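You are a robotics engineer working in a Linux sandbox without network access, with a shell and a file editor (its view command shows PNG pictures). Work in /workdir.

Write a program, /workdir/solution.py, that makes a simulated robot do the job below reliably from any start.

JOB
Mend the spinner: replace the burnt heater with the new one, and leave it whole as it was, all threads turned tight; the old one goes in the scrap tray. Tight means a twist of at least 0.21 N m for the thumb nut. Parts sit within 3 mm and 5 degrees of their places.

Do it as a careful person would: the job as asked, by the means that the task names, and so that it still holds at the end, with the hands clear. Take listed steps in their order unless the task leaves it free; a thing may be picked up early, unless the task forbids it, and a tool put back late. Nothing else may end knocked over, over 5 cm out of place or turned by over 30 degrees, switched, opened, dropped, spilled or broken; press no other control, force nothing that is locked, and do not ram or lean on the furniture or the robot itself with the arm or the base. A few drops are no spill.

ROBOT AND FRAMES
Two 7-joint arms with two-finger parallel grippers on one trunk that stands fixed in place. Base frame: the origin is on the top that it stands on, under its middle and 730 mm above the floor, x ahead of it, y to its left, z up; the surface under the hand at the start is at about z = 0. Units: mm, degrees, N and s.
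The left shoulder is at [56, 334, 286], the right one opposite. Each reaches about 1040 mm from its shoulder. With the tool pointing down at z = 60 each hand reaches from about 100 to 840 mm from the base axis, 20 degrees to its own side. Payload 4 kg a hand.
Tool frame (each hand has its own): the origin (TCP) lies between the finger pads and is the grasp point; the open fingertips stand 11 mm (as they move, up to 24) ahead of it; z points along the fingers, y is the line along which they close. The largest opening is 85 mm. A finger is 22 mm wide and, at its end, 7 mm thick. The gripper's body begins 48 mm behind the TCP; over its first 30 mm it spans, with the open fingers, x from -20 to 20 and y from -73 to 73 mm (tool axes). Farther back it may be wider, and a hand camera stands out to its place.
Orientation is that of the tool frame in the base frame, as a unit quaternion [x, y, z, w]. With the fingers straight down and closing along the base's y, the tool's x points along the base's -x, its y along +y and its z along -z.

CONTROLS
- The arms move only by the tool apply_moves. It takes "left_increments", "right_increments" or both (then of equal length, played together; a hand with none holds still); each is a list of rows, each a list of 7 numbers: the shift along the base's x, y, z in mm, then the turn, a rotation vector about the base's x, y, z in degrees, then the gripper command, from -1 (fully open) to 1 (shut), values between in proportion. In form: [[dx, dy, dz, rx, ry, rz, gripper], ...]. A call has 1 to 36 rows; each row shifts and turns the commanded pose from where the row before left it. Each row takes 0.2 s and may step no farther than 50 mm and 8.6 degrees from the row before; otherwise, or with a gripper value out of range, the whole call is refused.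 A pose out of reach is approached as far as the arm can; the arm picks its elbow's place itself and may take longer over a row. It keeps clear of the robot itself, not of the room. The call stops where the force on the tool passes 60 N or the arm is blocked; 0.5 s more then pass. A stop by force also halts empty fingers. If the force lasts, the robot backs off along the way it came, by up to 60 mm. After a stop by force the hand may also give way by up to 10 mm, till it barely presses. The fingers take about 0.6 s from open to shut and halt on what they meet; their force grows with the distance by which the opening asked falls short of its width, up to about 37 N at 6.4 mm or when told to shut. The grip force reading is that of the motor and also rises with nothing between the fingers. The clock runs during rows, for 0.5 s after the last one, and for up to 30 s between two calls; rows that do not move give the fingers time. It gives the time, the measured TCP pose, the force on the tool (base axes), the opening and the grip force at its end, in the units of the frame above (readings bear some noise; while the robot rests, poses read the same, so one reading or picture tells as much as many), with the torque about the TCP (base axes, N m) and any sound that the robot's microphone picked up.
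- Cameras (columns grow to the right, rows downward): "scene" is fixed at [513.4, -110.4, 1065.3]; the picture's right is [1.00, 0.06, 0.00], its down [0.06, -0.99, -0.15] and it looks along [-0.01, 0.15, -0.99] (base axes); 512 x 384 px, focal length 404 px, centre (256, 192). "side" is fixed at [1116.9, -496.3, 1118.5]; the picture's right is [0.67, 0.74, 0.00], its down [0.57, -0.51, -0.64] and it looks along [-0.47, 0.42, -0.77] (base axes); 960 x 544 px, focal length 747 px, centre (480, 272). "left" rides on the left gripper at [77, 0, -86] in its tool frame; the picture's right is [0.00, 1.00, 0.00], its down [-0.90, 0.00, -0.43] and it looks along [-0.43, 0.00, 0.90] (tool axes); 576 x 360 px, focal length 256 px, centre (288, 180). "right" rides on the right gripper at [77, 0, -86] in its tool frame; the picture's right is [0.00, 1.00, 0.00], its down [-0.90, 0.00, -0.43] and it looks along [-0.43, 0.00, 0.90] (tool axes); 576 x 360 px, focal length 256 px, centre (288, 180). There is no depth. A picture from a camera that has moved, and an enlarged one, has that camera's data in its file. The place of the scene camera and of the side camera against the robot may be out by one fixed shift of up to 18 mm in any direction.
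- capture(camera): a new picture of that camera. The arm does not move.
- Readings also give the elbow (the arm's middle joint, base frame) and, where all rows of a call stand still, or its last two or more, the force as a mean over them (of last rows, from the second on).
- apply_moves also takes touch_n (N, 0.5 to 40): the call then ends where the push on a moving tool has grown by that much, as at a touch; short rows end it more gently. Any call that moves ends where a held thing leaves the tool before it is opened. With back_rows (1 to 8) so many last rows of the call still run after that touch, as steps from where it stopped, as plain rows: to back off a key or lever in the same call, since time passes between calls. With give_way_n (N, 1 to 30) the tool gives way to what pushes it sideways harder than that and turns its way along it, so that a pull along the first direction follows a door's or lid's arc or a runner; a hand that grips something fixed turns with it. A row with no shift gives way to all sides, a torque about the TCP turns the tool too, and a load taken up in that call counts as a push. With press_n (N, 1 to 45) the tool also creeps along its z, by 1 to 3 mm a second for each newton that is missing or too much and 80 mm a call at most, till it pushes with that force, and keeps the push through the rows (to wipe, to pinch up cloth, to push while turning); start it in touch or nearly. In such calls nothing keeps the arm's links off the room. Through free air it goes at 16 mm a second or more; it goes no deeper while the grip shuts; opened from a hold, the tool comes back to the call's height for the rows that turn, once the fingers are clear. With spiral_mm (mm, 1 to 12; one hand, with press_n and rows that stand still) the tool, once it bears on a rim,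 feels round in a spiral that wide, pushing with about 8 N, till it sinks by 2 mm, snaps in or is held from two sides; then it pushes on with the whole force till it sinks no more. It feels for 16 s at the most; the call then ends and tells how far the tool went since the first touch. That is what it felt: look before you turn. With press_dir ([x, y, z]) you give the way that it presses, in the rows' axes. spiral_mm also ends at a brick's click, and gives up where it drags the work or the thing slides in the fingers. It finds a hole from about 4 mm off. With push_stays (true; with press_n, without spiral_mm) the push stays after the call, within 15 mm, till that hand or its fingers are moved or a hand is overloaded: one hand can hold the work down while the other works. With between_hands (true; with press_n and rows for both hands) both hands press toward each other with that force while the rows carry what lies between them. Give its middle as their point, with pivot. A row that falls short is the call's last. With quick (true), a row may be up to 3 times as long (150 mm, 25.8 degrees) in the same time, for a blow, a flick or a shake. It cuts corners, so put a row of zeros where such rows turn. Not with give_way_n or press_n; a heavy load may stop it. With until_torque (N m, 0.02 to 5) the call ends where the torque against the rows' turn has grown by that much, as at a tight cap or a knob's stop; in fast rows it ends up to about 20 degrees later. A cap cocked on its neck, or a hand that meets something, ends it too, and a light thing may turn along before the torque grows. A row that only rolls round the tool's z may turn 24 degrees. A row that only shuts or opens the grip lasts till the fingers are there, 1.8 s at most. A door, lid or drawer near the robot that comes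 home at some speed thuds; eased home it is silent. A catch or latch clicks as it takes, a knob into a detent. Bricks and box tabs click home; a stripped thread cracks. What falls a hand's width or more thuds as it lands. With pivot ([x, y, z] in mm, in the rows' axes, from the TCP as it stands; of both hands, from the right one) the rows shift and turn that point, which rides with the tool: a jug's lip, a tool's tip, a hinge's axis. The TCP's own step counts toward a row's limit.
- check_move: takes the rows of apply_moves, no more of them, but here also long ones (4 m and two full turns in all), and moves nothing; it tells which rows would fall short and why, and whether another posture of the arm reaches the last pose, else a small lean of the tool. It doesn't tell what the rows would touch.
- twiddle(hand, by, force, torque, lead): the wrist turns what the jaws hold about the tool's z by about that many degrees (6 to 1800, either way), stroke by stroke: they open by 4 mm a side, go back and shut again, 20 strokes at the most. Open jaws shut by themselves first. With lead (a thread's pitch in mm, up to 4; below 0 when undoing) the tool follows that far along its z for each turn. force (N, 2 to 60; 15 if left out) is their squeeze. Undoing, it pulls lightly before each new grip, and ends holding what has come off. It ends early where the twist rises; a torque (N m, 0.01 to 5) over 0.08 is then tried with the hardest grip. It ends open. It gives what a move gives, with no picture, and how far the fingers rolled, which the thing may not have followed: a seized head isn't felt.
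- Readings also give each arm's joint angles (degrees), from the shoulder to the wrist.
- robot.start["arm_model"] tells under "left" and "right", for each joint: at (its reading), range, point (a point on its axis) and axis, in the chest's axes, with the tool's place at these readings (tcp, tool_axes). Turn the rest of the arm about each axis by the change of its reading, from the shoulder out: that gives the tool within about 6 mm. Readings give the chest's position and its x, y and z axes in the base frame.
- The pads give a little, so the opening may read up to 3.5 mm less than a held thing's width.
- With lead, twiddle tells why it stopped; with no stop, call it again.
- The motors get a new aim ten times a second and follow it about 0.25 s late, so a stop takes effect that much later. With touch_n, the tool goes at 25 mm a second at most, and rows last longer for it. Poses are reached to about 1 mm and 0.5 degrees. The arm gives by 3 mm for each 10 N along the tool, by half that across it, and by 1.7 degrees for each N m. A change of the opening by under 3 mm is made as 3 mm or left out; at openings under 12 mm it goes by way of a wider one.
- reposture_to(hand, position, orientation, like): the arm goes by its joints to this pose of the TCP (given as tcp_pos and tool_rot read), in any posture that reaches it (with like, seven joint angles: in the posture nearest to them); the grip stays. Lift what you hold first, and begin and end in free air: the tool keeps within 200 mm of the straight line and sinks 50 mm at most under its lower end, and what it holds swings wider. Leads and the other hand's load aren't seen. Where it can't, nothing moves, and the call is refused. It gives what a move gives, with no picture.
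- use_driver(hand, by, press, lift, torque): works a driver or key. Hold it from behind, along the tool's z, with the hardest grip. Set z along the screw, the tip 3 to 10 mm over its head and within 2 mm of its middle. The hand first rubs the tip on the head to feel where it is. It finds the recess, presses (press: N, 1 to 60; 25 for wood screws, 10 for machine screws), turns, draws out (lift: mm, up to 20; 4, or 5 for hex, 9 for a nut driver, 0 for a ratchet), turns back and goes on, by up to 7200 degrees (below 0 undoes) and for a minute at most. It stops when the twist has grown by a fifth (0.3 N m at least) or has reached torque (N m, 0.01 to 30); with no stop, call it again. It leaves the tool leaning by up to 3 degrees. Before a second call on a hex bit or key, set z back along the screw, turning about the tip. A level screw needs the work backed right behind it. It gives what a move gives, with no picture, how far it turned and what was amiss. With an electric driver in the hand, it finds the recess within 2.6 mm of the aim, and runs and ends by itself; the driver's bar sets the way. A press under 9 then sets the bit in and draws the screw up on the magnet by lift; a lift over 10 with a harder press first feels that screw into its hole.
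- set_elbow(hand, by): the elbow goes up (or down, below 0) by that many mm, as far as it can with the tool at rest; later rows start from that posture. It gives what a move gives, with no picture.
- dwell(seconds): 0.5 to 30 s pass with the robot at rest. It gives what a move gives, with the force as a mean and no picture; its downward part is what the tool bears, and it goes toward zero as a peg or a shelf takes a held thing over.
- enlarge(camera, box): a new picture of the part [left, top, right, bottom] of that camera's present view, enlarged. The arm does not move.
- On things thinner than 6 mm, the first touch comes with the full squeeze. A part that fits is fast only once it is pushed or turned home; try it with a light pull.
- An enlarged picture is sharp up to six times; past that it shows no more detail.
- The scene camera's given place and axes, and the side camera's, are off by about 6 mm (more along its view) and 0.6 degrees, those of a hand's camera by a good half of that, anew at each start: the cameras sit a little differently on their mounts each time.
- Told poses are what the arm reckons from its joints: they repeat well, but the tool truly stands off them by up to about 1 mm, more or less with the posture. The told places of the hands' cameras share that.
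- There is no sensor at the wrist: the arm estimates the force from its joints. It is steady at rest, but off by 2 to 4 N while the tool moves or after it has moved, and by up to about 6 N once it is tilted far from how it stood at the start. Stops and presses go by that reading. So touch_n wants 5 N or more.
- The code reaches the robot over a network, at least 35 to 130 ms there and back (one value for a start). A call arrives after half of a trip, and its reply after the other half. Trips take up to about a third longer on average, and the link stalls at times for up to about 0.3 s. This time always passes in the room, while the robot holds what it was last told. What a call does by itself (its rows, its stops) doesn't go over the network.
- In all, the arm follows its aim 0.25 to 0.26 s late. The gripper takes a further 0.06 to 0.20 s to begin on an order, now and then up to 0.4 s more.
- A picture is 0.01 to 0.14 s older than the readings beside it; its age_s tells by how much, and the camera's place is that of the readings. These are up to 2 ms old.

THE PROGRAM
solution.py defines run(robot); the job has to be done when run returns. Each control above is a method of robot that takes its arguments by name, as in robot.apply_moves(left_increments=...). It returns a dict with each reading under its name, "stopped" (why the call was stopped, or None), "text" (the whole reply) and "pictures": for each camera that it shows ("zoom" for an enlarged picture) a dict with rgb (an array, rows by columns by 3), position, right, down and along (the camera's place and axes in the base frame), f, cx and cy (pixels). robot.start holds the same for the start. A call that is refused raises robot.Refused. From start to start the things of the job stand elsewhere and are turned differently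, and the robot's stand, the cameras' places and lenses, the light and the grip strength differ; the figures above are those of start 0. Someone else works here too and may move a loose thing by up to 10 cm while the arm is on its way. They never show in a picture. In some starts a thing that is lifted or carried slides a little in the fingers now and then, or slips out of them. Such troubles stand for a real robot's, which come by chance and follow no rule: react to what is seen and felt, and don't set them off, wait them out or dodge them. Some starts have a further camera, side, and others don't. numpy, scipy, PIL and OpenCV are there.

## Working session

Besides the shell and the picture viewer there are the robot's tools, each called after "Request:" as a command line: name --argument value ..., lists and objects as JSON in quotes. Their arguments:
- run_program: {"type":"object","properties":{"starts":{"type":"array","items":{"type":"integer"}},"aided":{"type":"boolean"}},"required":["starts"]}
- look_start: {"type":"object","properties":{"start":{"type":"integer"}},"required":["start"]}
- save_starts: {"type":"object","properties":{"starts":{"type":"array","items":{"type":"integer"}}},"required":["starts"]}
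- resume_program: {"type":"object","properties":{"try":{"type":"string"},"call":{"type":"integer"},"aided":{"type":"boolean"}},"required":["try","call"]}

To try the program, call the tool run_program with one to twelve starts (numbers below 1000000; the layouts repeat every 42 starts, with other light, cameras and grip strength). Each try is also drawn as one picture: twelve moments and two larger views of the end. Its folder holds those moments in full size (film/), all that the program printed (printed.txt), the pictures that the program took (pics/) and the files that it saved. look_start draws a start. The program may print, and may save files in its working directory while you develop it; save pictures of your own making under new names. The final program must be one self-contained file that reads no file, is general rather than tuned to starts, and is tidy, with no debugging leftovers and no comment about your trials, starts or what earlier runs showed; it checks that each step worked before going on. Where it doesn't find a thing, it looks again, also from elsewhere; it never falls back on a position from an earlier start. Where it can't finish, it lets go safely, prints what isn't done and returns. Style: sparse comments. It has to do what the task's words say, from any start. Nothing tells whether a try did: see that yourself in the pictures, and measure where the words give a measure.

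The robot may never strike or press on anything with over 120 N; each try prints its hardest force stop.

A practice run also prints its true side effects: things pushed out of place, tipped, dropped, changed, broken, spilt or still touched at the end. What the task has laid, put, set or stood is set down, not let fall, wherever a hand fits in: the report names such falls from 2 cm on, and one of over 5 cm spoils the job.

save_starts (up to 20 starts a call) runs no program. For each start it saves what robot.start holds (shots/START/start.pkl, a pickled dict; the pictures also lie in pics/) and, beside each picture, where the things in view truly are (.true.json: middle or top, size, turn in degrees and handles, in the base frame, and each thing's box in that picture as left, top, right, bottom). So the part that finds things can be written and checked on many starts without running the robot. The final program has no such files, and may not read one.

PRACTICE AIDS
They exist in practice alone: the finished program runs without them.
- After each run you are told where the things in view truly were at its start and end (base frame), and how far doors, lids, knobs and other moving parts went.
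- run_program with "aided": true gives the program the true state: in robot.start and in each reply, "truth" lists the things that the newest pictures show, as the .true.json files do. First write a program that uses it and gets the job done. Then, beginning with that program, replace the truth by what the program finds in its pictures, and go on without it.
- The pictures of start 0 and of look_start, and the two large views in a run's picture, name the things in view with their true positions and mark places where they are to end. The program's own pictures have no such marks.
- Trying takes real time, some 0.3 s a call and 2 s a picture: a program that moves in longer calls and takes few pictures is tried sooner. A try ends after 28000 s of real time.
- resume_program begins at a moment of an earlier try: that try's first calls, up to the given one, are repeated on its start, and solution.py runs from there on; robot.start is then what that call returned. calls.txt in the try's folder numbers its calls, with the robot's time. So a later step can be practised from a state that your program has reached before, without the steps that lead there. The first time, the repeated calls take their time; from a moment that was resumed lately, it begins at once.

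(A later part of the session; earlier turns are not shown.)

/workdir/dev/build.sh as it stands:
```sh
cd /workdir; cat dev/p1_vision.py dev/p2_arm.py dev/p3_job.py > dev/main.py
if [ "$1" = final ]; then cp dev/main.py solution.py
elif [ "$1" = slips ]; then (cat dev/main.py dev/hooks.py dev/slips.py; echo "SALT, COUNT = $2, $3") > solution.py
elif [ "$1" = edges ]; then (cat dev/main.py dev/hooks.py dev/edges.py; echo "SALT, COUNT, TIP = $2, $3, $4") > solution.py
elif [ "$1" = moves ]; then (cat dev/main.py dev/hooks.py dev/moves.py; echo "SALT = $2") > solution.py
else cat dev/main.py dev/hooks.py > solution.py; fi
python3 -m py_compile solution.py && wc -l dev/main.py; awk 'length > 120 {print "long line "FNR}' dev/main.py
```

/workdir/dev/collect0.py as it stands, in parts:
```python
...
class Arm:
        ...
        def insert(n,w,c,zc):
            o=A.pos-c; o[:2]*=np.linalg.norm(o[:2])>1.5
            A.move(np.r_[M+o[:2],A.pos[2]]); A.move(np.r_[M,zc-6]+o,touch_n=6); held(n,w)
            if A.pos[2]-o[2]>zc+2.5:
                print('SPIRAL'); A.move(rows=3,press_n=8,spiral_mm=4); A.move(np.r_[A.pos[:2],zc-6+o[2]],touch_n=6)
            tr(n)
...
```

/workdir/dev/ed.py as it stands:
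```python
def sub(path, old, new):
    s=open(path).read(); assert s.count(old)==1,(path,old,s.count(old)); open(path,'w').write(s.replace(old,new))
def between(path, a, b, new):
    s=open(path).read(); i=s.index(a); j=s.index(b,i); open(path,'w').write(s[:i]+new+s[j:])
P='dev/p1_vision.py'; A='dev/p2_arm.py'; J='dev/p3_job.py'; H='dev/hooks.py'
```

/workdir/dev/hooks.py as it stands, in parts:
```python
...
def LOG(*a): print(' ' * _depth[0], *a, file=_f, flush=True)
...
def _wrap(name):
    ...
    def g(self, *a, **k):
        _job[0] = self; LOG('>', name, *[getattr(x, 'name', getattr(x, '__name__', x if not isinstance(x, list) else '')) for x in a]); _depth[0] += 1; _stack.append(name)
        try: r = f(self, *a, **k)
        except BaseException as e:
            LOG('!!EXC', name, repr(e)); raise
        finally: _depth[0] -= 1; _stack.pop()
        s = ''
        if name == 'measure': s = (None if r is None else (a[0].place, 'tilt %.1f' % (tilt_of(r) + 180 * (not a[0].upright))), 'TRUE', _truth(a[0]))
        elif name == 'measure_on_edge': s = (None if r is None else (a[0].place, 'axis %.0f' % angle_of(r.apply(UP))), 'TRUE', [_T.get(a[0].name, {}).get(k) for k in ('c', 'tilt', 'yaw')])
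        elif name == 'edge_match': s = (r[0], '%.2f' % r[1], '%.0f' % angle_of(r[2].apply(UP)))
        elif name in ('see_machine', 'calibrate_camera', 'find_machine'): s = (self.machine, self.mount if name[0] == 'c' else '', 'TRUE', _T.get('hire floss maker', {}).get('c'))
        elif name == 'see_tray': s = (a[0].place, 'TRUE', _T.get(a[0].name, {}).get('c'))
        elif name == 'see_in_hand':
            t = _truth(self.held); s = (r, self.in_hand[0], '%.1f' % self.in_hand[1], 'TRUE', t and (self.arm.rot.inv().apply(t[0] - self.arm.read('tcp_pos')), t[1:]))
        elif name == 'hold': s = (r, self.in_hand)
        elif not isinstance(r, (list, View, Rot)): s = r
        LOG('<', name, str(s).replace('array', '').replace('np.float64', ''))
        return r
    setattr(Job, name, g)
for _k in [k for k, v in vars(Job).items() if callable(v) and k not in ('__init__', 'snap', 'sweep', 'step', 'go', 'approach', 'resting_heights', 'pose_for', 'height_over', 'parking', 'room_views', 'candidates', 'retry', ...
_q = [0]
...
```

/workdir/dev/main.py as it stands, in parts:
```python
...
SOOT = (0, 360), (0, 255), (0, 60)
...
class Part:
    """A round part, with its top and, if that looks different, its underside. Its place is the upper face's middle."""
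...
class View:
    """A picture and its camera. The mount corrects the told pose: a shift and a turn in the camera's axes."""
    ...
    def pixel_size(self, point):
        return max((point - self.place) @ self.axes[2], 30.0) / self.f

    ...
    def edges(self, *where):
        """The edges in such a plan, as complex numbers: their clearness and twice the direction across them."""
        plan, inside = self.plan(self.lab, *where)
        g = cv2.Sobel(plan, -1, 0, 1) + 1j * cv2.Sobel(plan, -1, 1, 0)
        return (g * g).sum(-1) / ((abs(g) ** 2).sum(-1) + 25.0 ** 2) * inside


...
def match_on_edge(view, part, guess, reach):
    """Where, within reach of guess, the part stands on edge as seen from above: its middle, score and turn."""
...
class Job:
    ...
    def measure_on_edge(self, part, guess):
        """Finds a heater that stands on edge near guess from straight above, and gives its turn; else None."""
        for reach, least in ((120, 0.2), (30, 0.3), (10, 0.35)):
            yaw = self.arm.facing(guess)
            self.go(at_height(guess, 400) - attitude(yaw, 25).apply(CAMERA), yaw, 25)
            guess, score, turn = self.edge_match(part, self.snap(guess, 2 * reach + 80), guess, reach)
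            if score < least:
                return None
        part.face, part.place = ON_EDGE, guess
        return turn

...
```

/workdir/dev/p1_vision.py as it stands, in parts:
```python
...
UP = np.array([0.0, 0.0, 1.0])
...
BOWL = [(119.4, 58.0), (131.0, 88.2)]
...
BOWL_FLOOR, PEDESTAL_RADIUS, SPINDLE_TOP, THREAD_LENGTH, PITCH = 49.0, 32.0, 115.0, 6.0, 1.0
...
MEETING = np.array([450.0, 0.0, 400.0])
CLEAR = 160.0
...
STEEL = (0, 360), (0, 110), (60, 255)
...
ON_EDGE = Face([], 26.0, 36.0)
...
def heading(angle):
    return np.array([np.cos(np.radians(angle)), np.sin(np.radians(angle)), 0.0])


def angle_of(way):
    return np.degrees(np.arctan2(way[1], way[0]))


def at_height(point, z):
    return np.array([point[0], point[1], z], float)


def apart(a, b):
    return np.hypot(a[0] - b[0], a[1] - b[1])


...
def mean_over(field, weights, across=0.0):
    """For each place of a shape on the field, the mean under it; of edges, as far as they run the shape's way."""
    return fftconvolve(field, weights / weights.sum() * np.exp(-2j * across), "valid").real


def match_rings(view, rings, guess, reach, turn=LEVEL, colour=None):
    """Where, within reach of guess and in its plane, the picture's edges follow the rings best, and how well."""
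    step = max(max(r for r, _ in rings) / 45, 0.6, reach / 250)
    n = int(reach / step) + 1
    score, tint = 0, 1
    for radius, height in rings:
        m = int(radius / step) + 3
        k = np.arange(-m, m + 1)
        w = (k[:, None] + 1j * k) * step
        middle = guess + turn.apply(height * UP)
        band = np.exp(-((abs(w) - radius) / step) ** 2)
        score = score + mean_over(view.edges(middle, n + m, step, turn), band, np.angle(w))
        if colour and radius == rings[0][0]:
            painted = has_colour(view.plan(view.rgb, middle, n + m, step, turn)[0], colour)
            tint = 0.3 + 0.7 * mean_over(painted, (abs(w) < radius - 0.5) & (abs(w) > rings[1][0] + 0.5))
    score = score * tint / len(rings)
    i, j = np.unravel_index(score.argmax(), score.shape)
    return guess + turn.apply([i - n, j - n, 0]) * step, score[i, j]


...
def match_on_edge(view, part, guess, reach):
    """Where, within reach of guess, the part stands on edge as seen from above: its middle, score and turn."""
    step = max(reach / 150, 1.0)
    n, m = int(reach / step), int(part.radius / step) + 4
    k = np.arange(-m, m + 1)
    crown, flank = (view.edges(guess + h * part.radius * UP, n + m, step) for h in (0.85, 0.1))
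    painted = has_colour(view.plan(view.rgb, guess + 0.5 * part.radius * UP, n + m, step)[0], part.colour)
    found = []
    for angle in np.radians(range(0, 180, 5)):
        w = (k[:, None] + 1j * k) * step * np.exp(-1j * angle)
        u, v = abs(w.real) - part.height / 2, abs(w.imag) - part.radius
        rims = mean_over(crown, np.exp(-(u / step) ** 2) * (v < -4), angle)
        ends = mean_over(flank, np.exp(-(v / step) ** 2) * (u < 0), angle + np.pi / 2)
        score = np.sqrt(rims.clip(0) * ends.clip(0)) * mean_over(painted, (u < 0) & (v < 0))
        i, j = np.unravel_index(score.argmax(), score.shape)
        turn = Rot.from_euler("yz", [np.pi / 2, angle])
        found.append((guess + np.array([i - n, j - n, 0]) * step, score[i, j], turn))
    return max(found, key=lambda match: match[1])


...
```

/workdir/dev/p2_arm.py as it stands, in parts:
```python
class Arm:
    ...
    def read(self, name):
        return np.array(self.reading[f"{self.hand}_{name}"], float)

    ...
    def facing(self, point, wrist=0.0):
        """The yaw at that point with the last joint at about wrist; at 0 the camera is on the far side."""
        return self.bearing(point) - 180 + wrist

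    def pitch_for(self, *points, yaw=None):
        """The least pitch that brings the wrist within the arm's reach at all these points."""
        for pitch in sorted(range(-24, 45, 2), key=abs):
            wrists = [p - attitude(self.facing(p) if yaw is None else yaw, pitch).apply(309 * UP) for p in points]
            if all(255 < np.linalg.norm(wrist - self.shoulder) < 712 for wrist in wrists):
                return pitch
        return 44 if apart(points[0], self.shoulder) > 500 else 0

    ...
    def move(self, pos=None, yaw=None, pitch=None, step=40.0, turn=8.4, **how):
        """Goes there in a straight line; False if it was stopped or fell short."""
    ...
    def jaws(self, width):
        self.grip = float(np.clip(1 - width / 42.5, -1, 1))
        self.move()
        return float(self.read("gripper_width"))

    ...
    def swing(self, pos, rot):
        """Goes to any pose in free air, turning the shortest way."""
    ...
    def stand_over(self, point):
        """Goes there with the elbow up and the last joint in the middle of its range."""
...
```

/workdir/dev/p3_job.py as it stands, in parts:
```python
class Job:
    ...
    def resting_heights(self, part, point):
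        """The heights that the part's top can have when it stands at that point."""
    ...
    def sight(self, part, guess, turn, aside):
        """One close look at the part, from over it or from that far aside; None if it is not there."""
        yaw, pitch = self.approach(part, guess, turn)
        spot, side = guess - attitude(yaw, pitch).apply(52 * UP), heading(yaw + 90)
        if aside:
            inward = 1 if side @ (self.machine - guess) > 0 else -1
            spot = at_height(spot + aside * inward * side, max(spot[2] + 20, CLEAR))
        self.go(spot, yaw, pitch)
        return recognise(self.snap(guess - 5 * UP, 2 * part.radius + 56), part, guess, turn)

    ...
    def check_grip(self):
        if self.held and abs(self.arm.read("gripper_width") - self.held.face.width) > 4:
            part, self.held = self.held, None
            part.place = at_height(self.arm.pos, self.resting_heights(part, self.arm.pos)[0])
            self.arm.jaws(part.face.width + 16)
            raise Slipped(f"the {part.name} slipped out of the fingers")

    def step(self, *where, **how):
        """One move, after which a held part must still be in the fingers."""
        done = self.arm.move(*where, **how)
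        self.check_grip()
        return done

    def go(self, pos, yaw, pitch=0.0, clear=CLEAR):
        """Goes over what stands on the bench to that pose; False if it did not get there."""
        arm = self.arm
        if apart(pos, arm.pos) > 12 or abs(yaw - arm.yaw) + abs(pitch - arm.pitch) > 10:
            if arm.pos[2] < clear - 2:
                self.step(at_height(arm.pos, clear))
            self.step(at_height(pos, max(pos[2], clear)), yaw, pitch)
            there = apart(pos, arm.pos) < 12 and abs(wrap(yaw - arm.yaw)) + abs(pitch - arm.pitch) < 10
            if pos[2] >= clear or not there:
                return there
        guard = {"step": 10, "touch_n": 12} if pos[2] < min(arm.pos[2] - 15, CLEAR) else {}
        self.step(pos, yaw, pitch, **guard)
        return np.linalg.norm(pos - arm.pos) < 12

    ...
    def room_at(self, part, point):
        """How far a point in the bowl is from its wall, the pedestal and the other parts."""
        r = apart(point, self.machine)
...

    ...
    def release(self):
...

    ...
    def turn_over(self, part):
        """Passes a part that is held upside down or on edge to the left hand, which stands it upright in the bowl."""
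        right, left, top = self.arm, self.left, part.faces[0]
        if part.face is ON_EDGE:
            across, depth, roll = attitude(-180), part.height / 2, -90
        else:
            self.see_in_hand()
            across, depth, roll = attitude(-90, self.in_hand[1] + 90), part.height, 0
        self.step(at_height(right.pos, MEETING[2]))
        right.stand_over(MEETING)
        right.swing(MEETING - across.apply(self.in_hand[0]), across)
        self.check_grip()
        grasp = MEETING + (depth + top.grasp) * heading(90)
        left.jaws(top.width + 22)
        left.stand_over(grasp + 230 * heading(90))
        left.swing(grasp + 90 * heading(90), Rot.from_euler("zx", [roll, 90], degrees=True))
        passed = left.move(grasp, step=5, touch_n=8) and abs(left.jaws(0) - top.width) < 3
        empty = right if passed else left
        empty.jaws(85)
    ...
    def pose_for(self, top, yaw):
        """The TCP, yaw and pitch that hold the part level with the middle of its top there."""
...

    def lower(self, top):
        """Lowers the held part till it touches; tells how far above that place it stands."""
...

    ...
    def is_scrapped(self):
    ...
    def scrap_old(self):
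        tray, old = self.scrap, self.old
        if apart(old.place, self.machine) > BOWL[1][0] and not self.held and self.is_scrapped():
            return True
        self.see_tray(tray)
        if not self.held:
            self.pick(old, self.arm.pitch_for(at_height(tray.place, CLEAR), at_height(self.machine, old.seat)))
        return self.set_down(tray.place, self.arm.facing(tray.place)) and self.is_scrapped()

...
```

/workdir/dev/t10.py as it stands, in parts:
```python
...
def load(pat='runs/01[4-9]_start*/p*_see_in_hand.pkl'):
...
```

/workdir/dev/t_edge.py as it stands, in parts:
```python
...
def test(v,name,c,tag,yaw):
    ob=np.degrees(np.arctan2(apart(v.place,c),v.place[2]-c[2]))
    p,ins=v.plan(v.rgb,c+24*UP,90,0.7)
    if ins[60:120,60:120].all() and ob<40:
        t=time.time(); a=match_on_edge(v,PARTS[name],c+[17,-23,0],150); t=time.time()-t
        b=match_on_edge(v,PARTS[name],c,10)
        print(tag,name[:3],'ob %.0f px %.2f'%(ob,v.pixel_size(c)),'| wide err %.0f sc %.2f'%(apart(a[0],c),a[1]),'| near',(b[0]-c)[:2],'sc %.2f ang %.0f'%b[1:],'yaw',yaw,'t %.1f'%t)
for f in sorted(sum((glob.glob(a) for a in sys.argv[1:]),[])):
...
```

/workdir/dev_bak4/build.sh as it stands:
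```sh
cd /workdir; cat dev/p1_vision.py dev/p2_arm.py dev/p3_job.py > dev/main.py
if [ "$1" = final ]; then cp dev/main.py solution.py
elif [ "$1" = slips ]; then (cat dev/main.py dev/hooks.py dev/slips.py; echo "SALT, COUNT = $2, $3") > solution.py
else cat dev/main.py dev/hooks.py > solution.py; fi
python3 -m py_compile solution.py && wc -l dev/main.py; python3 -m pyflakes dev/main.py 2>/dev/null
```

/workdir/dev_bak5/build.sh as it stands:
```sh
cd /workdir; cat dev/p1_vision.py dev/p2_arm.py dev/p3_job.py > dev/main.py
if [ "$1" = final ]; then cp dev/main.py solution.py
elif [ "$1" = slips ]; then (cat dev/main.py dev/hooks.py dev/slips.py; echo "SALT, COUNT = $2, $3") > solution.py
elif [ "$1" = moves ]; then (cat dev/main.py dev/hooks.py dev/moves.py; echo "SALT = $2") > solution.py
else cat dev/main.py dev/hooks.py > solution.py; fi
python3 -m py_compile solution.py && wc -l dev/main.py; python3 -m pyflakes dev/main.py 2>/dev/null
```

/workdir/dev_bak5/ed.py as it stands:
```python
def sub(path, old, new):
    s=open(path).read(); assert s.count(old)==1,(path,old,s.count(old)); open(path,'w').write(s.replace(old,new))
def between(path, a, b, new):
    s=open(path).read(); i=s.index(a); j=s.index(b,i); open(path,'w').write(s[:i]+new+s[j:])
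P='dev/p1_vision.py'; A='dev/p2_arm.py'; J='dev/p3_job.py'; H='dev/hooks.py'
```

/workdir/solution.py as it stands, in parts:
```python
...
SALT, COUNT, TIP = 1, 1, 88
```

View /workdir/dev/m.png

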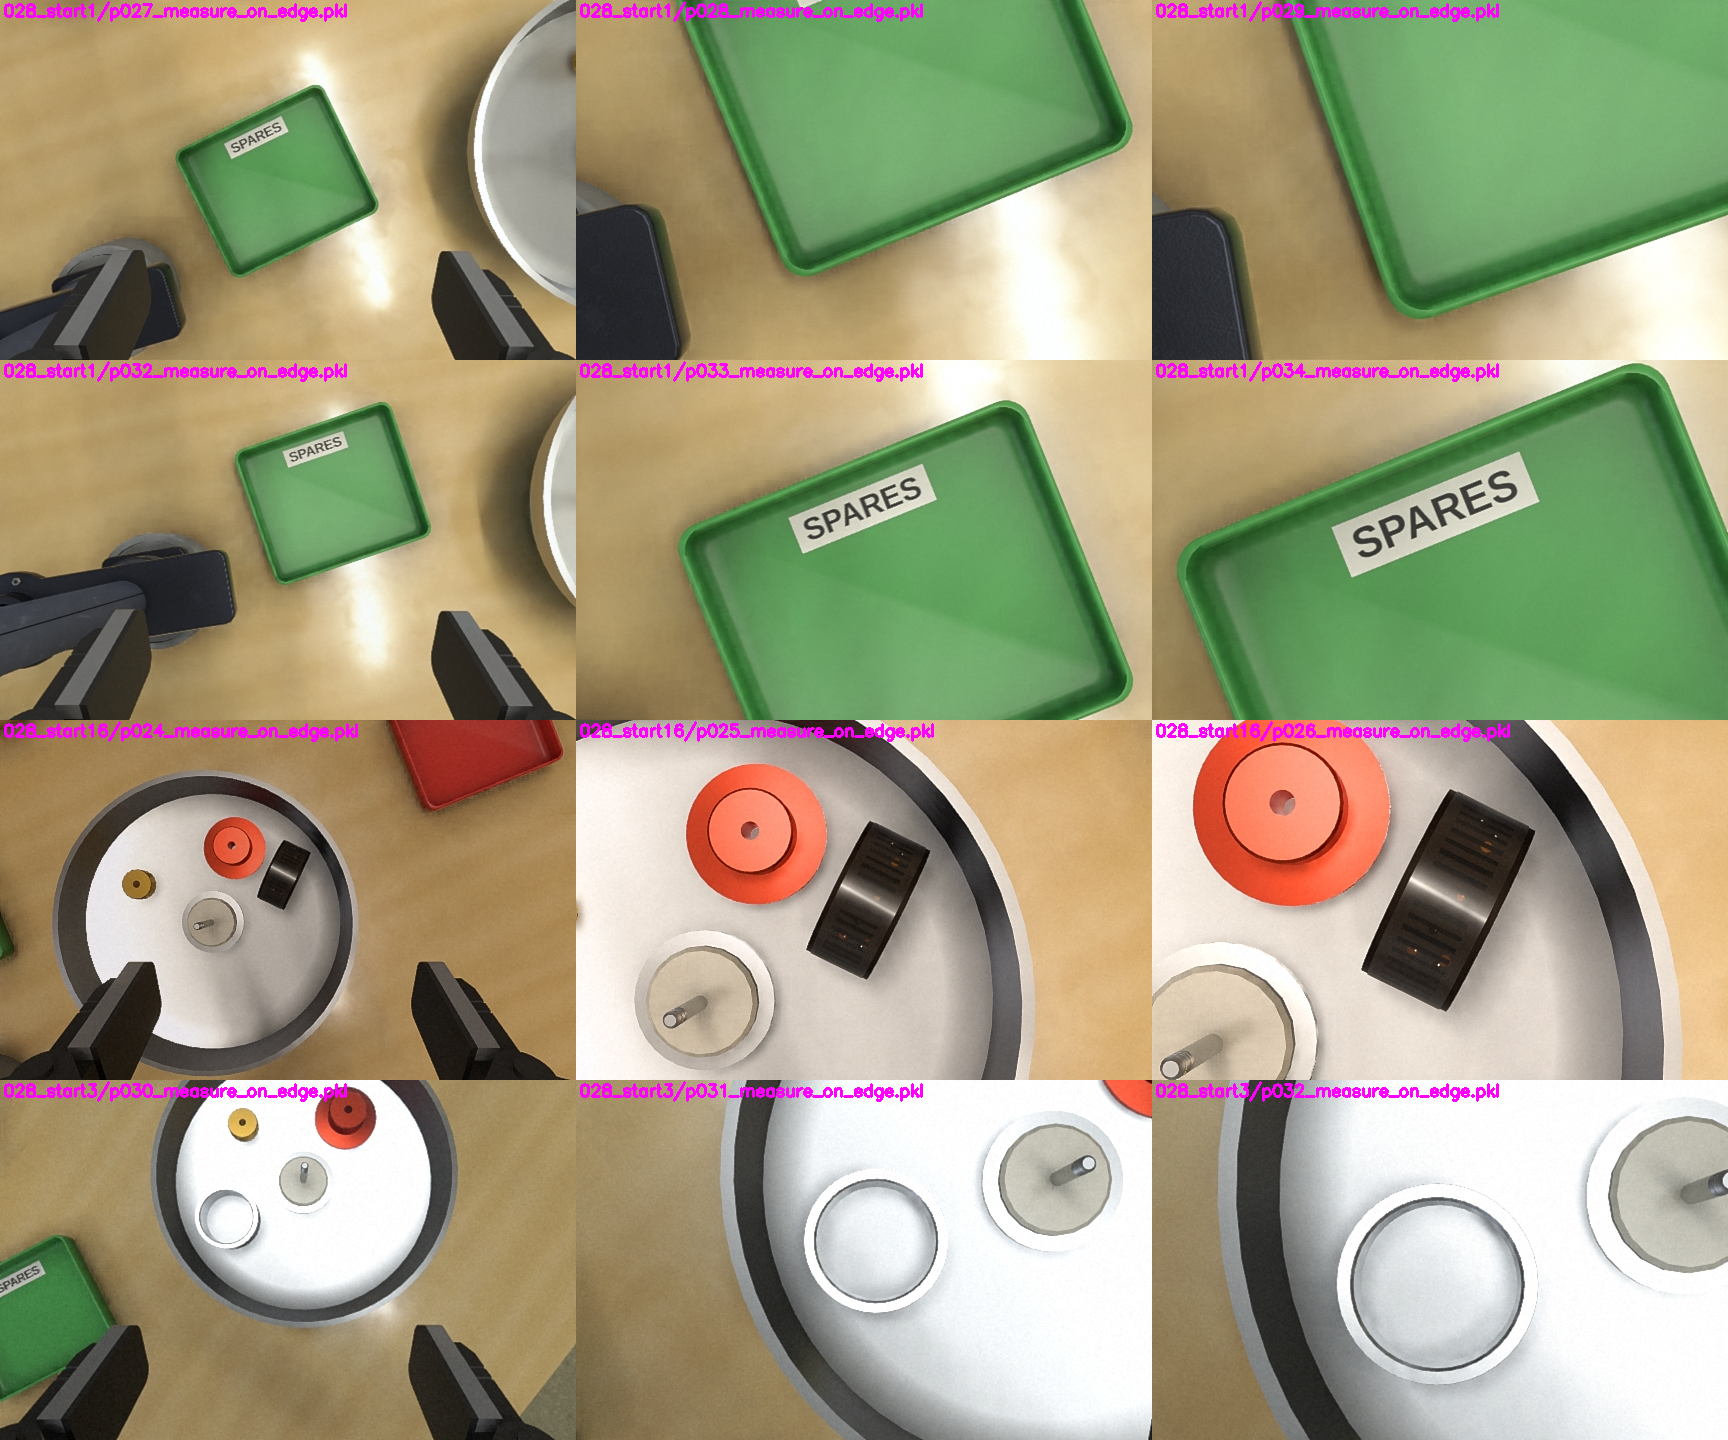

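```bash
cd /workdir && python3 - <<'EOF'
exec(open('dev/ed.py').read())
between(P,'''        u, v = abs(w.real) - part.height / 2''','''        i, j = np.unravel_index(score.argmax(), score.shape)
        turn = Rot.from_euler("yz"''','''        u, v = abs(w.real) - part.height / 2, abs(w.imag) - part.radius
        rim, end, wall = np.exp(-(u / step) ** 2) * (v < 0), np.exp(-(v / step) ** 2) * (u < 0), (u < 0) & (v < 0)
        signs = [mean_over(crown, rim * (side * w.real > 0), angle) for side in (1, -1)]
        signs += [mean_over(flank, end * (side * w.imag > 0), angle + np.pi / 2) for side in (1, -1)]
        if part.colour is STEEL:
            signs += 2 * [mean_over(crown, (u < -5) & (v < -4), angle + np.pi / 2)]
        score = np.prod(np.clip(signs, 0.02, 1), axis=0) ** (1 / len(signs)) * mean_over(painted, wall)
''')
sub(J,'''        if apart(old.place, self.machine) > BOWL[1][0] and not self.held and self.is_scrapped():
            return True
''','')
sub(J,'''            inward = 1 if side @ (self.machine - guess) > 0 else -1
''','''            home = min((self.machine, self.scrap.place), key=lambda place: apart(place, guess))
            inward = 1 if side @ (home - guess) > 0 else -1
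''')
sub(J,'''            self.step(at_height(pos, max(pos[2], clear)), yaw, pitch)
            there =''','''            if not self.step(at_height(pos, max(pos[2], clear)), yaw, pitch):
                self.to_meeting()
                self.step(at_height(pos, max(pos[2], clear)), yaw, pitch)
            there =''')
sub(J,'''    def go(self, pos''','''    def to_meeting(self):
        """Goes high over the bench, into a posture with all joints free."""
        self.step(at_height(self.arm.pos, MEETING[2]))
        self.arm.stand_over(MEETING)
        self.check_grip()

    def go(self, pos''')
sub(J,'''        self.step(at_height(right.pos, MEETING[2]))
        right.stand_over(MEETING)
        right.swing(''','''        self.to_meeting()
        right.swing(''')
sub(H,"'overlook', 'push')","'overlook', 'push')") 
sub(H,"getattr(x, '__name__', x if not isinstance(x, list) else '')","getattr(x, '__name__', x if not isinstance(x, (list, View, Rot)) else '')")
EOF
cat > dev/edges.py <<'EOF'


# ---- dev: stand heaters on edge at many places, to practise the recovery
_rng = [None]; _left = {}
_go = Job.go
def _go2(self, pos, yaw, pitch=0.0, clear=CLEAR):
    if _rng[0] is None:
        _rng[0] = np.random.default_rng(int(sum(abs(np.array(t.get('centre', [0]))).sum() for t in self.robot.start['truth'] if t['name'] == 'hire floss maker')) + 1000 * SALT)
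    part, arm, r = self.held, self.arm, _rng[0]
    if part in self.heaters and part.name not in _left and arm.hand == 'right' and apart(pos, arm.pos) > 40 and part.upright and 'pick' not in _stack:
        _left[part.name] = COUNT
        way = (self.scrap.place - self.spares.place) * [1, 1, 0]; way /= np.linalg.norm(way)
        spot = at_height(self.machine + 170 * way + 190 * np.cross(way, UP), 48); y = arm.facing(spot)
        self.step(at_height(arm.pos, 200)); self.step(at_height(spot, 200), y, 30); self.step(at_height(spot, 200), y, 76); self.step(spot + 40 * UP, step=10, touch_n=12); self.step(spot, step=5, touch_n=8)
        LOG('!!DROP', part.name, arm.pos, arm.pitch)
        arm.jaws(85); arm.move(at_height(arm.pos, 200)); arm.move(arm.pos, arm.facing(arm.pos), 0); arm.jaws(0); self.check_grip()
    return _go(self, pos, yaw, pitch, clear)
Job.go = _go2
_turn = Job.turn_over
def _turn2(self, part):
    r, arm = _rng[0], self.arm
    if part.face is not ON_EDGE or not _left.get(part.name): return _turn(self, part)
    _left[part.name] -= 1
    tray = self.scrap if part is self.old else self.spares
    way = (tray.place - self.machine) * [1, 1, 0]; L = np.linalg.norm(way); way /= L
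    where = r.choice(['tray', 'bench', 'bowl'], p=[0.5, 0.25, 0.25])
    for _ in range(200):
        if where == 'tray': spot = tray.place + [*r.uniform(-28, 28, 2), 0]
        elif where == 'bench': spot = self.machine + r.uniform(165, 260) * heading(angle_of(way) + r.uniform(-70, 20) * (1 if part is self.old else -1))
        else: spot = at_height(self.machine + r.uniform(62, 82) * heading(r.uniform(0, 360)), BOWL_FLOOR)
        if where == 'tray' or where == 'bench' and apart(spot, tray.place) > 125 and apart(spot, [0, 0]) > 150 or where == 'bowl' and self.room_at(part, spot) > 31: break
    yaw = arm.facing(spot, r.uniform(-90, 90) if apart(spot, arm.shoulder) < 690 else r.uniform(-40, 40))
    pitch = arm.pitch_for(spot + 64 * UP, at_height(spot, CLEAR), yaw=yaw)
    self.in_hand = self.in_hand[0], pitch; top = spot + 28 * UP
    self.go(*self.pose_for(top + 45 * UP, yaw)); self.lower(top); self.release()
    LOG('!!DROP', part.name, where, part.place, yaw, pitch)
    part.place = at_height(part.place + r.uniform(0, 90) * heading(r.uniform(0, 360)), 30)
    part.place = at_height(part.place, self.resting_heights(part, part.place)[0])
Job.turn_over = _turn2
EOF
sh dev/build.sh edges 1 4 0; python3 dev/t_edge.py 'runs/027_start113/pics/2[1-9]*.png' 'runs/021_start4/p*.pkl' 'runs/023_start7/p0[23]*.pkl' 'runs/020_start[01]/p0[23]*.pkl' 2>&1 | head -3; sed -i "s/'sc %.2f ang %.0f'%b\[1:\]/'sc %.2f ang %.0f'%(b[1],angle_of(b[2].apply(UP)))/" dev/t_edge.py;  python3 dev/t_edge.py 'runs/027_start113/pics/2[1-9]*.png' 'runs/021_start4/p*.pkl' 'runs/023_start7/p0[23]*.pkl' 'runs/020_start[01]/p0[23]*.pkl' | cut -c1-100
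```

```text
1202 dev/main.py
Traceback (most recent call last):
  File "/workdir/dev/t_edge.py", line 19, in <module>
    test(View(d['pic'],d['mount'],d['shift']),t['name'],np.array(t['centre']),f[5:26],t['yaw'])
020_start0/p028_see_t bur ob 29 px 1.04 | wide err 37 sc 0.17 | near [ -3. -10.] sc 0.05 ang 110 yaw
020_start0/p029_measu bur ob 22 px 0.29 | wide err 2 sc 0.49 | near [ 0. -2.] sc 0.49 ang 25 yaw 117
020_start0/p033_locat bur ob 24 px 1.02 | wide err 0 sc 0.57 | near [0. 0.] sc 0.57 ang 30 yaw 117.0
020_start0/p034_locat bur ob 4 px 1.25 | wide err 0 sc 0.54 | near [0. 0.] sc 0.54 ang 25 yaw 117.0 
020_start0/p035_locat bur ob 21 px 1.44 | wide err 1 sc 0.42 | near [1. 0.] sc 0.42 ang 30 yaw 117.0
020_start0/p036_see_m bur ob 38 px 0.79 | wide err 22 sc 0.29 | near [ 3. -2.] sc 0.18 ang 20 yaw 11
020_start0/p038_locat bur ob 9 px 2.48 | wide err 10 sc 0.26 | near [-8. -6.] sc 0.26 ang 25 yaw 117
020_start0/p039_locat bur ob 38 px 1.76 | wide err 27 sc 0.31 | near [-10.  -6.] sc 0.16 ang 30 yaw 
020_start1/p028_see_t bur ob 30 px 1.17 | wide err 42 sc 0.23 | near [7. 9.] sc 0.12 ang 75 yaw -33.
020_start1/p031_see_m bur ob 25 px 0.65 | wide err 2 sc 0.32 | near [1. 2.] sc 0.32 ang 55 yaw -33.0
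020_start1/p032_locat bur ob 14 px 0.70 | wide err 1 sc 0.53 | near [1. 1.] sc 0.53 ang 55 yaw -33.0
021_start4/p042_locat new ob 8 px 1.10 | wide err 0 sc 0.49 | near [0. 0.] sc 0.49 ang 75 yaw -14.0 
021_start4/p045_locat new ob 13 px 1.52 | wide err 0 sc 0.36 | near [0. 0.] sc 0.36 ang 75 yaw -14.0
021_start4/p046_locat new ob 12 px 1.52 | wide err 1 sc 0.32 | near [0. 1.] sc 0.32 ang 80 yaw -14.0
021_start4/p053_locat new ob 14 px 2.31 | wide err 17 sc 0.18 | near [4. 3.] sc 0.14 ang 65 yaw -14.
021_start4/p059_locat new ob 21 px 1.82 | wide err 15 sc 0.24 | near [-2.  0.] sc 0.21 ang 80 yaw -1
021_start4/p062_locat new ob 22 px 1.88 | wide err 1 sc 0.36 | near [-1.  0.] sc 0.36 ang 75 yaw -14
021_start4/p073_locat new ob 14 px 2.31 | wide err 15 sc 0.38 | near [ 2. -1.] sc 0.26 ang 90 yaw -1
023_start7/p024_see_m bur ob 32 px 0.69 | wide err 12 sc 0.38 | near [8. 9.] sc 0.38 ang 140 yaw 50.
023_start7/p025_locat bur ob 18 px 1.11 | wide err 1 sc 0.31 | near [0. 1.] sc 0.31 ang 140 yaw 50.0
023_start7/p026_locat bur ob 16 px 1.13 | wide err 0 sc 0.37 | near [0. 0.] sc 0.37 ang 145 yaw 53.0
023_start7/p027_locat bur ob 32 px 1.09 | wide err 21 sc 0.26 | near [10. 10.] sc 0.19 ang 130 yaw 5
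023_start7/p028_locat bur ob 18 px 1.34 | wide err 1 sc 0.40 | near [-1.  0.] sc 0.40 ang 145 yaw 53
023_start7/p029_locat bur ob 17 px 1.31 | wide err 1 sc 0.33 | near [ 0. -1.] sc 0.33 ang 140 yaw 53
023_start7/p030_see_m bur ob 17 px 1.31 | wide err 1 sc 0.38 | near [ 0. -1.] sc 0.38 ang 140 yaw 53
023_start7/p031_locat bur ob 16 px 1.13 | wide err 0 sc 0.24 | near [0. 0.] sc 0.24 ang 145 yaw 53.0
023_start7/p032_locat bur ob 15 px 2.51 | wide err 72 sc 0.21 | near [4. 4.] sc 0.17 ang 135 yaw 53.
023_start7/p034_measu bur ob 36 px 0.30 | wide err 2 sc 0.23 | near [ 1. -2.] sc 0.23 ang 150 yaw 53
023_start7/p035_measu bur ob 28 px 0.30 | wide err 6 sc 0.49 | near [-4. -4.] sc 0.49 ang 140 yaw 53
023_start7/p036_locat bur ob 31 px 1.85 | wide err 174 sc 0.03 | near [-6. -8.] sc 0.01 ang 140 yaw 
s/213_zoom.png new ob 27 px 0.30 | wide err 5 sc 0.54 | near [-3.  4.] sc 0.53 ang 155 yaw -112 t 2.
s/218_zoom.png new ob 26 px 0.30 | wide err 6 sc 0.64 | near [2. 6.] sc 0.64 ang 160 yaw -112 t 1.7
/222_right.png new ob 13 px 1.11 | wide err 18 sc 0.51 | near [ 0. -1.] sc 0.40 ang 155 yaw -112 t 2
/235_right.png new ob 13 px 1.50 | wide err 2 sc 0.41 | near [-2.  0.] sc 0.41 ang 165 yaw -112 t 2.
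/251_right.png new ob 10 px 1.47 | wide err 1 sc 0.43 | near [ 1. -1.] sc 0.43 ang 160 yaw -112 t 2.
/266_scene.png new ob 26 px 2.56 | wide err 17 sc 0.38 | near [6. 3.] sc 0.16 ang 140 yaw -112 t 2.3
/293_right.png new ob 31 px 1.95 | wide err 2 sc 0.44 | near [-2.  1.] sc 0.44 ang 160 yaw -112 t 2.
s/296_zoom.png new ob 30 px 0.31 | wide err 6 sc 0.54 | near [-4.  4.] sc 0.54 ang 155 yaw -112 t 2.
```

Request:
run_program --starts '[1,3,17,20,24,30]' --aided true

```text
start 1: the program ran to its end; ended at 988 s after 466 calls; force stops 0; side effects: none; picture: runs/029_start1/film.png
truly, at the start (base frame, mm): hire floss maker middle [443.0, 4.0, 58.0], turned -22.0 degrees; new heater middle [168.0, 55.0, 17.0], turned 9.0 degrees; spinner lid middle [443.0, 4.0, 92.0], turned -22.0 degrees; thumb nut middle [443.0, 4.0, 114.0], turned -22.0 degrees; burnt heater middle [443.0, 4.0, 71.0], turned -22.0 degrees; scrap tray top [767.0, 19.0, 4.0], turned 7.0 degrees; favour jar lid middle [400.0, 315.0, 81.0], turned -180.0 degrees; favour jar middle [400.0, 315.0, 43.0], turned -180.0 degrees; kraft party bag middle [240.0, 315.0, 59.0]; spares tray middle [167.0, 59.0, 11.0], turned 9.0 degrees; floss maker leaflet middle [750.0, 298.0, 133.0], turned 4.0 degrees
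truly, at the end (base frame, mm): hire floss maker middle [443.0, 5.0, 58.0], turned -22.0 degrees; new heater middle [443.0, 5.0, 71.0], turned 75.0 degrees; spinner lid middle [443.0, 5.0, 92.0], turned -35.0 degrees; thumb nut middle [443.0, 5.0, 113.0], turned 1.0 degrees; burnt heater middle [767.0, 21.0, 17.0], turned -25.0 degrees; scrap tray top [767.0, 19.0, 4.0], turned 7.0 degrees; scrap tray middle [767.0, 19.0, 11.0], turned 7.0 degrees; floss maker leaflet middle [750.0, 298.0, 133.0], turned 4.0 degrees; favour jar lid middle [400.0, 315.0, 81.0], turned -180.0 degrees; kraft party bag middle [240.0, 315.0, 59.0]; favour jar middle [400.0, 315.0, 43.0], turned -180.0 degrees
the burnt heater slipped out of the fingers
the new heater slipped out of the fingers
the new heater slipped out of the fingers
The spinner is mended.

start 3: the program ran to its end; ended at 1189 s after 531 calls; force stops 0; side effects: none; picture: runs/029_start3/film.png
truly, at the start (base frame, mm): hire floss maker middle [449.0, -44.0, 58.0], turned 27.0 degrees; new heater middle [165.0, 99.0, 17.0], turned -25.0 degrees; spinner lid middle [449.0, -44.0, 92.0], turned 27.0 degrees; thumb nut middle [449.0, -44.0, 114.0], turned 27.0 degrees; burnt heater middle [449.0, -44.0, 71.0], turned 27.0 degrees; scrap tray top [765.0, 68.0, 4.0], turned 15.0 degrees; favour jar lid middle [400.0, 315.0, 81.0], turned -180.0 degrees; kraft party bag middle [240.0, 315.0, 59.0]; favour jar middle [400.0, 315.0, 43.0], turned -180.0 degrees; spares tray middle [166.0, 103.0, 11.0], turned -25.0 degrees
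truly, at the end (base frame, mm): hire floss maker middle [449.0, -44.0, 58.0], turned 27.0 degrees; new heater middle [449.0, -44.0, 71.0], turned -64.0 degrees; spinner lid middle [450.0, -44.0, 92.0], turned 15.0 degrees; thumb nut middle [449.0, -44.0, 113.0], turned 71.0 degrees; burnt heater middle [766.0, 69.0, 17.0], turned 0.0 degrees; scrap tray top [765.0, 68.0, 4.0], turned 15.0 degrees; scrap tray middle [765.0, 68.0, 11.0], turned 15.0 degrees; floss maker leaflet middle [736.0, 292.0, 133.0], turned 2.0 degrees; favour jar lid middle [400.0, 315.0, 81.0], turned -180.0 degrees; kraft party bag middle [240.0, 315.0, 59.0]; favour jar middle [400.0, 315.0, 43.0], turned -180.0 degrees
the burnt heater slipped out of the fingers
the new heater slipped out of the fingers
The spinner is mended.

start 17: the program ran to its end; ended at 1225 s after 524 calls; force stops 0; side effects: none; picture: runs/029_start17/film.png
truly, at the start (base frame, mm): hire floss maker middle [460.0, -42.0, 58.0], turned 1.0 degrees; new heater middle [162.0, 147.0, 17.0], turned -11.0 degrees; spinner lid middle [460.0, -42.0, 92.0], turned 1.0 degrees; thumb nut middle [460.0, -42.0, 114.0], turned 1.0 degrees; burnt heater middle [460.0, -42.0, 71.0], turned 1.0 degrees; scrap tray top [743.0, 52.0, 4.0], turned 2.0 degrees; favour jar lid middle [400.0, 315.0, 81.0], turned -180.0 degrees; favour jar middle [400.0, 315.0, 43.0], turned -180.0 degrees; floss maker leaflet middle [739.0, 309.0, 133.0], turned 1.0 degrees; kraft party bag middle [240.0, 315.0, 59.0]; scrap tray middle [743.0, 52.0, 11.0], turned 2.0 degrees
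truly, at the end (base frame, mm): hire floss maker middle [460.0, -42.0, 58.0], turned 1.0 degrees; new heater middle [460.0, -42.0, 71.0], turned -97.0 degrees; spinner lid middle [460.0, -42.0, 92.0], turned -12.0 degrees; thumb nut middle [460.0, -42.0, 113.0], turned 40.0 degrees; burnt heater middle [743.0, 53.0, 17.0], turned 11.0 degrees; scrap tray top [743.0, 52.0, 4.0], turned 2.0 degrees; scrap tray middle [743.0, 52.0, 11.0], turned 2.0 degrees; floss maker leaflet middle [739.0, 309.0, 133.0], turned 1.0 degrees; favour jar lid middle [400.0, 315.0, 81.0], turned -180.0 degrees; kraft party bag middle [240.0, 315.0, 59.0]; favour jar middle [400.0, 315.0, 43.0], turned -180.0 degrees
the burnt heater slipped out of the fingers
the new heater slipped out of the fingers
The spinner is mended.

start 20: the program ran to its end; ended at 1225 s after 551 calls; force stops 0; side effects: none; picture: runs/029_start20/film.png
truly, at the start (base frame, mm): hire floss maker middle [428.0, -80.0, 58.0], turned 19.0 degrees; new heater middle [160.0, 98.0, 17.0], turned 12.0 degrees; spinner lid middle [428.0, -80.0, 92.0], turned 19.0 degrees; thumb nut middle [428.0, -80.0, 114.0], turned 19.0 degrees; burnt heater middle [428.0, -80.0, 71.0], turned 19.0 degrees; scrap tray top [754.0, 27.0, 4.0], turned 25.0 degrees; favour jar lid middle [400.0, 315.0, 81.0], turned -180.0 degrees; kraft party bag middle [240.0, 315.0, 59.0]; favour jar middle [400.0, 315.0, 43.0], turned -180.0 degrees; spares tray middle [159.0, 102.0, 11.0], turned 12.0 degrees
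truly, at the end (base frame, mm): hire floss maker middle [428.0, -80.0, 58.0], turned 19.0 degrees; new heater middle [427.0, -80.0, 71.0], turned 79.0 degrees; spinner lid middle [427.0, -79.0, 92.0], turned 8.0 degrees; thumb nut middle [428.0, -80.0, 113.0], turned 68.0 degrees; burnt heater middle [755.0, 27.0, 17.0], turned 12.0 degrees; scrap tray top [754.0, 27.0, 4.0], turned 25.0 degrees; scrap tray middle [754.0, 27.0, 11.0], turned 25.0 degrees; floss maker leaflet middle [726.0, 280.0, 133.0], turned -2.0 degrees; favour jar lid middle [400.0, 315.0, 81.0], turned -180.0 degrees; kraft party bag middle [240.0, 315.0, 59.0]; favour jar middle [400.0, 315.0, 43.0], turned -180.0 degrees
the lid slipped out of the fingers
the burnt heater slipped out of the fingers
the new heater slipped out of the fingers
The spinner is mended.

start 24: the program ran to its end; ended at 1178 s after 526 calls; force stops 0; side effects: none; picture: runs/029_start24/film.png
truly, at the start (base frame, mm): hire floss maker middle [434.0, -21.0, 58.0], turned 24.0 degrees; new heater middle [164.0, 49.0, 17.0], turned 8.0 degrees; spinner lid middle [434.0, -21.0, 92.0], turned 24.0 degrees; thumb nut middle [434.0, -21.0, 114.0], turned 24.0 degrees; burnt heater middle [434.0, -21.0, 71.0], turned 24.0 degrees; scrap tray top [734.0, 59.0, 4.0], turned -20.0 degrees; favour jar lid middle [400.0, 315.0, 81.0], turned -180.0 degrees; kraft party bag middle [240.0, 315.0, 59.0]; favour jar middle [400.0, 315.0, 43.0], turned -180.0 degrees; spares tray middle [164.0, 53.0, 11.0], turned 8.0 degrees
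truly, at the end (base frame, mm): hire floss maker middle [434.0, -21.0, 58.0], turned 24.0 degrees; new heater middle [434.0, -21.0, 71.0], turned -100.0 degrees; spinner lid middle [434.0, -21.0, 92.0], turned 11.0 degrees; thumb nut middle [434.0, -21.0, 113.0], turned 73.0 degrees; burnt heater middle [735.0, 60.0, 17.0], turned 19.0 degrees; scrap tray top [734.0, 59.0, 4.0], turned -20.0 degrees; scrap tray middle [734.0, 59.0, 11.0], turned -20.0 degrees; floss maker leaflet middle [667.0, 290.0, 133.0], turned -4.0 degrees; favour jar lid middle [400.0, 315.0, 81.0], turned -180.0 degrees; kraft party bag middle [240.0, 315.0, 59.0]; favour jar middle [400.0, 315.0, 43.0], turned -180.0 degrees
the burnt heater slipped out of the fingers
the new heater slipped out of the fingers
The spinner is mended.

start 30: the program ran to its end; ended at 1176 s after 526 calls; force stops 0; side effects: none; picture: runs/029_start30/film.png
truly, at the start (base frame, mm): hire floss maker middle [491.0, -32.0, 58.0], turned -32.0 degrees; new heater middle [199.0, 25.0, 17.0], turned 33.0 degrees; spinner lid middle [491.0, -32.0, 92.0], turned -32.0 degrees; thumb nut middle [491.0, -32.0, 114.0], turned -32.0 degrees; burnt heater middle [491.0, -32.0, 71.0], turned -32.0 degrees; scrap tray top [764.0, 86.0, 4.0], turned -2.0 degrees; favour jar lid middle [400.0, 315.0, 81.0], turned -180.0 degrees; kraft party bag middle [240.0, 315.0, 59.0]; favour jar middle [400.0, 315.0, 43.0], turned -180.0 degrees; spares tray middle [197.0, 28.0, 11.0], turned 33.0 degrees
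truly, at the end (base frame, mm): hire floss maker middle [491.0, -32.0, 58.0], turned -32.0 degrees; new heater middle [491.0, -32.0, 71.0], turned -33.0 degrees; spinner lid middle [491.0, -33.0, 92.0], turned -43.0 degrees; thumb nut middle [491.0, -32.0, 113.0], turned 10.0 degrees; burnt heater middle [765.0, 86.0, 17.0], turned -7.0 degrees; scrap tray top [764.0, 86.0, 4.0], turned -2.0 degrees; scrap tray middle [764.0, 86.0, 11.0], turned -2.0 degrees; floss maker leaflet middle [708.0, 278.0, 133.0], turned 0.0 degrees; favour jar lid middle [400.0, 315.0, 81.0], turned -180.0 degrees; kraft party bag middle [240.0, 315.0, 59.0]; favour jar middle [400.0, 315.0, 43.0], turned -180.0 degrees
the burnt heater slipped out of the fingers
the new heater slipped out of the fingers
The spinner is mended.
```

```bash
cd /workdir && cat > dev/es.py <<'EOF'
import sys,re
for d in sys.argv[1:]:
    print('==',d); sc=[]; line=''
    for l in open(d+'/log.txt'):
        l=re.sub(r' +',' ',l.strip())
        if l.startswith('!!DROP'): print(line); line=' '.join(l.split()[1:2]+l.split()[3:4])+':'
        elif l.startswith('< edge_match'): sc.append(re.findall(r"'([\d.]+)'",l)[0])
        elif l.startswith('> measure_on_edge'): sc=[]
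        elif l.startswith('< measure_on_edge'):
            n=[float(x) for x in re.findall(r'-?\d+\.?\d*',l)]
            if 'None,' in l.split('TRUE')[0]: line+=' none[%s]'%','.join(sc)
            else: line+=' OK[%s] err %.0f,%.0f a%.0f t%.0f'%(','.join(sc),n[0]-n[4],n[1]-n[5],(n[3]-n[8]-90+90)%180-90,n[7])
        elif l.startswith('< take'): line+=' T' if 'True' in l else ' takeFAIL'
        elif l.startswith('< measure ') and 'None, ' not in l.split('TRUE')[0]: line+=' m'
        elif l.startswith('< turn_over'): line+=' TO'
        elif l.startswith('> to_meeting'): line+=' MEET'
        elif l.startswith('> topple'): line+=' topple'
        elif l.startswith('!!MOVED'): line+=' '+l
        elif l.startswith('!!EXC take') or l.startswith('!!EXC to_m') or l.startswith('!!EXC turn'): line+=' '+l[:40]
    print(line)
EOF
python3 dev/es.py runs/029_start*
```

```text
== runs/029_start1
 m T m T
burnt [: none[0.11] m T m T
new [: OK[0.46,0.59,0.61] err 1,0 a-1 t90 T
new bowl: OK[0.49,0.57,0.52] err 1,2 a2 t90 T
new bowl: OK[0.51,0.58,0.59] err 1,1 a-1 t90 T m T m T m m T m m T m m
== runs/029_start17
 m T m T
burnt [: none[0.12] m T m T
new [: OK[0.43,0.59,0.62] err 0,0 a-2 t90 T
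new tray: !!MOVED favour box [-280. 162. 33.] [-281. 242. 33.] OK[0.45,0.65,0.66] err 0,1 a0 t90 T
new bench: OK[0.34,0.55,0.59] err 1,0 a-2 t90 T
new tray: OK[0.43,0.62,0.63] err -0,1 a0 t90 T
new bowl: OK[0.35,0.53,0.55] err -1,-0 a2 t90 T MEET TO m T m m T m m T m m
== runs/029_start20
 m !!EXC take Slipped('the lid slipped out  m T m T
burnt [: none[0.12] m T m T
new [: OK[0.53,0.65,0.65] err 0,1 a-3 t90 T
new bowl: MEET OK[0.54,0.61,0.60] err -0,1 a0 t90 T
new tray: !!MOVED favour box [-280. 162. 33.] [-281. 242. 33.] !!MOVED favour box [-281. 242. 33.] [-284. 332. 33.] OK[0.54,0.63,0.63] err -1,1 a0 t90 T
new tray: !!MOVED favour box [-284. 332. 33.] [-280. 162. 33.] !!MOVED favour box [-280. 162. 33.] [-281. 242. 33.] OK[0.50,0.60,0.61] err -1,0 a-3 t90 T
new tray: !!MOVED favour box [-281. 242. 33.] [-280. 162. 33.] OK[0.57,0.61,0.62] err -1,0 a-1 t90 T MEET TO m T m m T m m T m m
== runs/029_start24
 m T m T
burnt [: none[0.13] m T m T
new [: OK[0.45,0.60,0.60] err 2,0 a2 t90 T
new tray: !!MOVED favour box [-280. 162. 33.] [-284. 332. 33.] OK[0.49,0.61,0.63] err 0,0 a-2 t90 T
new bowl: OK[0.39,0.61,0.62] err 0,-0 a-2 t90 T
new tray: OK[0.55,0.64,0.65] err 0,0 a-4 t90 T
new tray: OK[0.49,0.62,0.62] err -0,1 a-3 t90 T MEET TO m T m m T m m T m m
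== runs/029_start3
 m T m T
burnt [: none[0.10] m T m T
new [: OK[0.55,0.64,0.64] err 1,-0 a0 t90 T
new bench: OK[0.51,0.56,0.57] err 1,1 a-1 t90 T
new tray: OK[0.51,0.61,0.61] err -0,0 a1 t90 T
new bowl: OK[0.50,0.64,0.65] err 0,0 a-3 t90 T
new tray: OK[0.52,0.62,0.62] err -1,1 a1 t90 T MEET TO m T m m T m m T m m
== runs/029_start30
 m T m T
burnt [: none[0.12] m T m T
new [: OK[0.53,0.56,0.55] err -1,0 a-1 t90 T
new tray: OK[0.51,0.62,0.63] err 0,-0 a0 t90 T
new tray: !!MOVED fruit chew bar [-228. -166. 10.] [-275. -170. 10.] OK[0.53,0.62,0.64] err -1,-1 a0 t90 T
new bowl: OK[0.55,0.63,0.64] err -1,-1 a-3 t90 T
new bench: OK[0.60,0.56,0.57] err -1,1 a-1 t90 T MEET TO m T m m T m m T m m
```

```bash
cd /workdir && python3 - <<'EOF'
exec(open('dev/ed.py').read())
sub(J,'((120, 0.2), (30, 0.3), (10, 0.35))','((120, 0.2), (30, 0.3))')
open('dev/edges.py','a').write('''_pick = Job.pick
Job.pick = lambda self, part, pitch=0: _pick(self, part, 0 if part is self.old and part.name not in _left else pitch)
''')
sub('dev/edges.py','_left[part.name] = COUNT','_left[part.name] = COUNT if part is self.old else 0')
EOF
sh dev/build.sh edges 2 4 0
cat > dev/t_fp.py <<'EOF'
import pickle,glob,sys
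sys.path.insert(0,'dev')
from main import *
PARTS={'burnt heater':Part('b',28.,26.,84.,SOOT,[None]),'new heater':Part('n',28.,26.,84.,STEEL,[None])}
out={k:[] for k in PARTS}
for f in sorted(glob.glob('runs/028_start*/p*on_edge.pkl')):
    d=pickle.load(open(f,'rb')); v=View(d['pic'],d['mount'],d['shift'])
    if v.pixel_size(np.array([*v.place[:2],30]))>0.6: continue
    for name,p in PARTS.items():
        if any(t['name']==name and t.get('tilt',0)==90 for t in d['truth']): continue
        z=77 if apart(v.place,d['machine'])<119 else 30
        out[name].append((round(float(match_on_edge(v,p,at_height(v.place,z),30)[1]),2),f[9:22]))
for k,v in out.items(): print(k,len(v),sorted(v)[::-1][:8])
EOF
python3 dev/t_fp.py
```

```text
1202 dev/main.py
burnt heater 34 [(0.13, 'start29/p026_'), (0.1, 'start32/p026_'), (0.04, 'start3/p032_m'), (0.04, 'start3/p031_m'), (0.0, 'start32/p081_'), (0.0, 'start32/p080_'), (0.0, 'start1/p114_m'), (0.0, 'start1/p113_m')]
new heater 36 [(0.25, 'start3/p031_m'), (0.24, 'start3/p032_m'), (0.21, 'start16/p026_'), (0.21, 'start16/p025_'), (0.19, 'start32/p026_'), (0.17, 'start29/p026_'), (0.12, 'start1/p113_m'), (0.12, 'start1/p103_m')]
```

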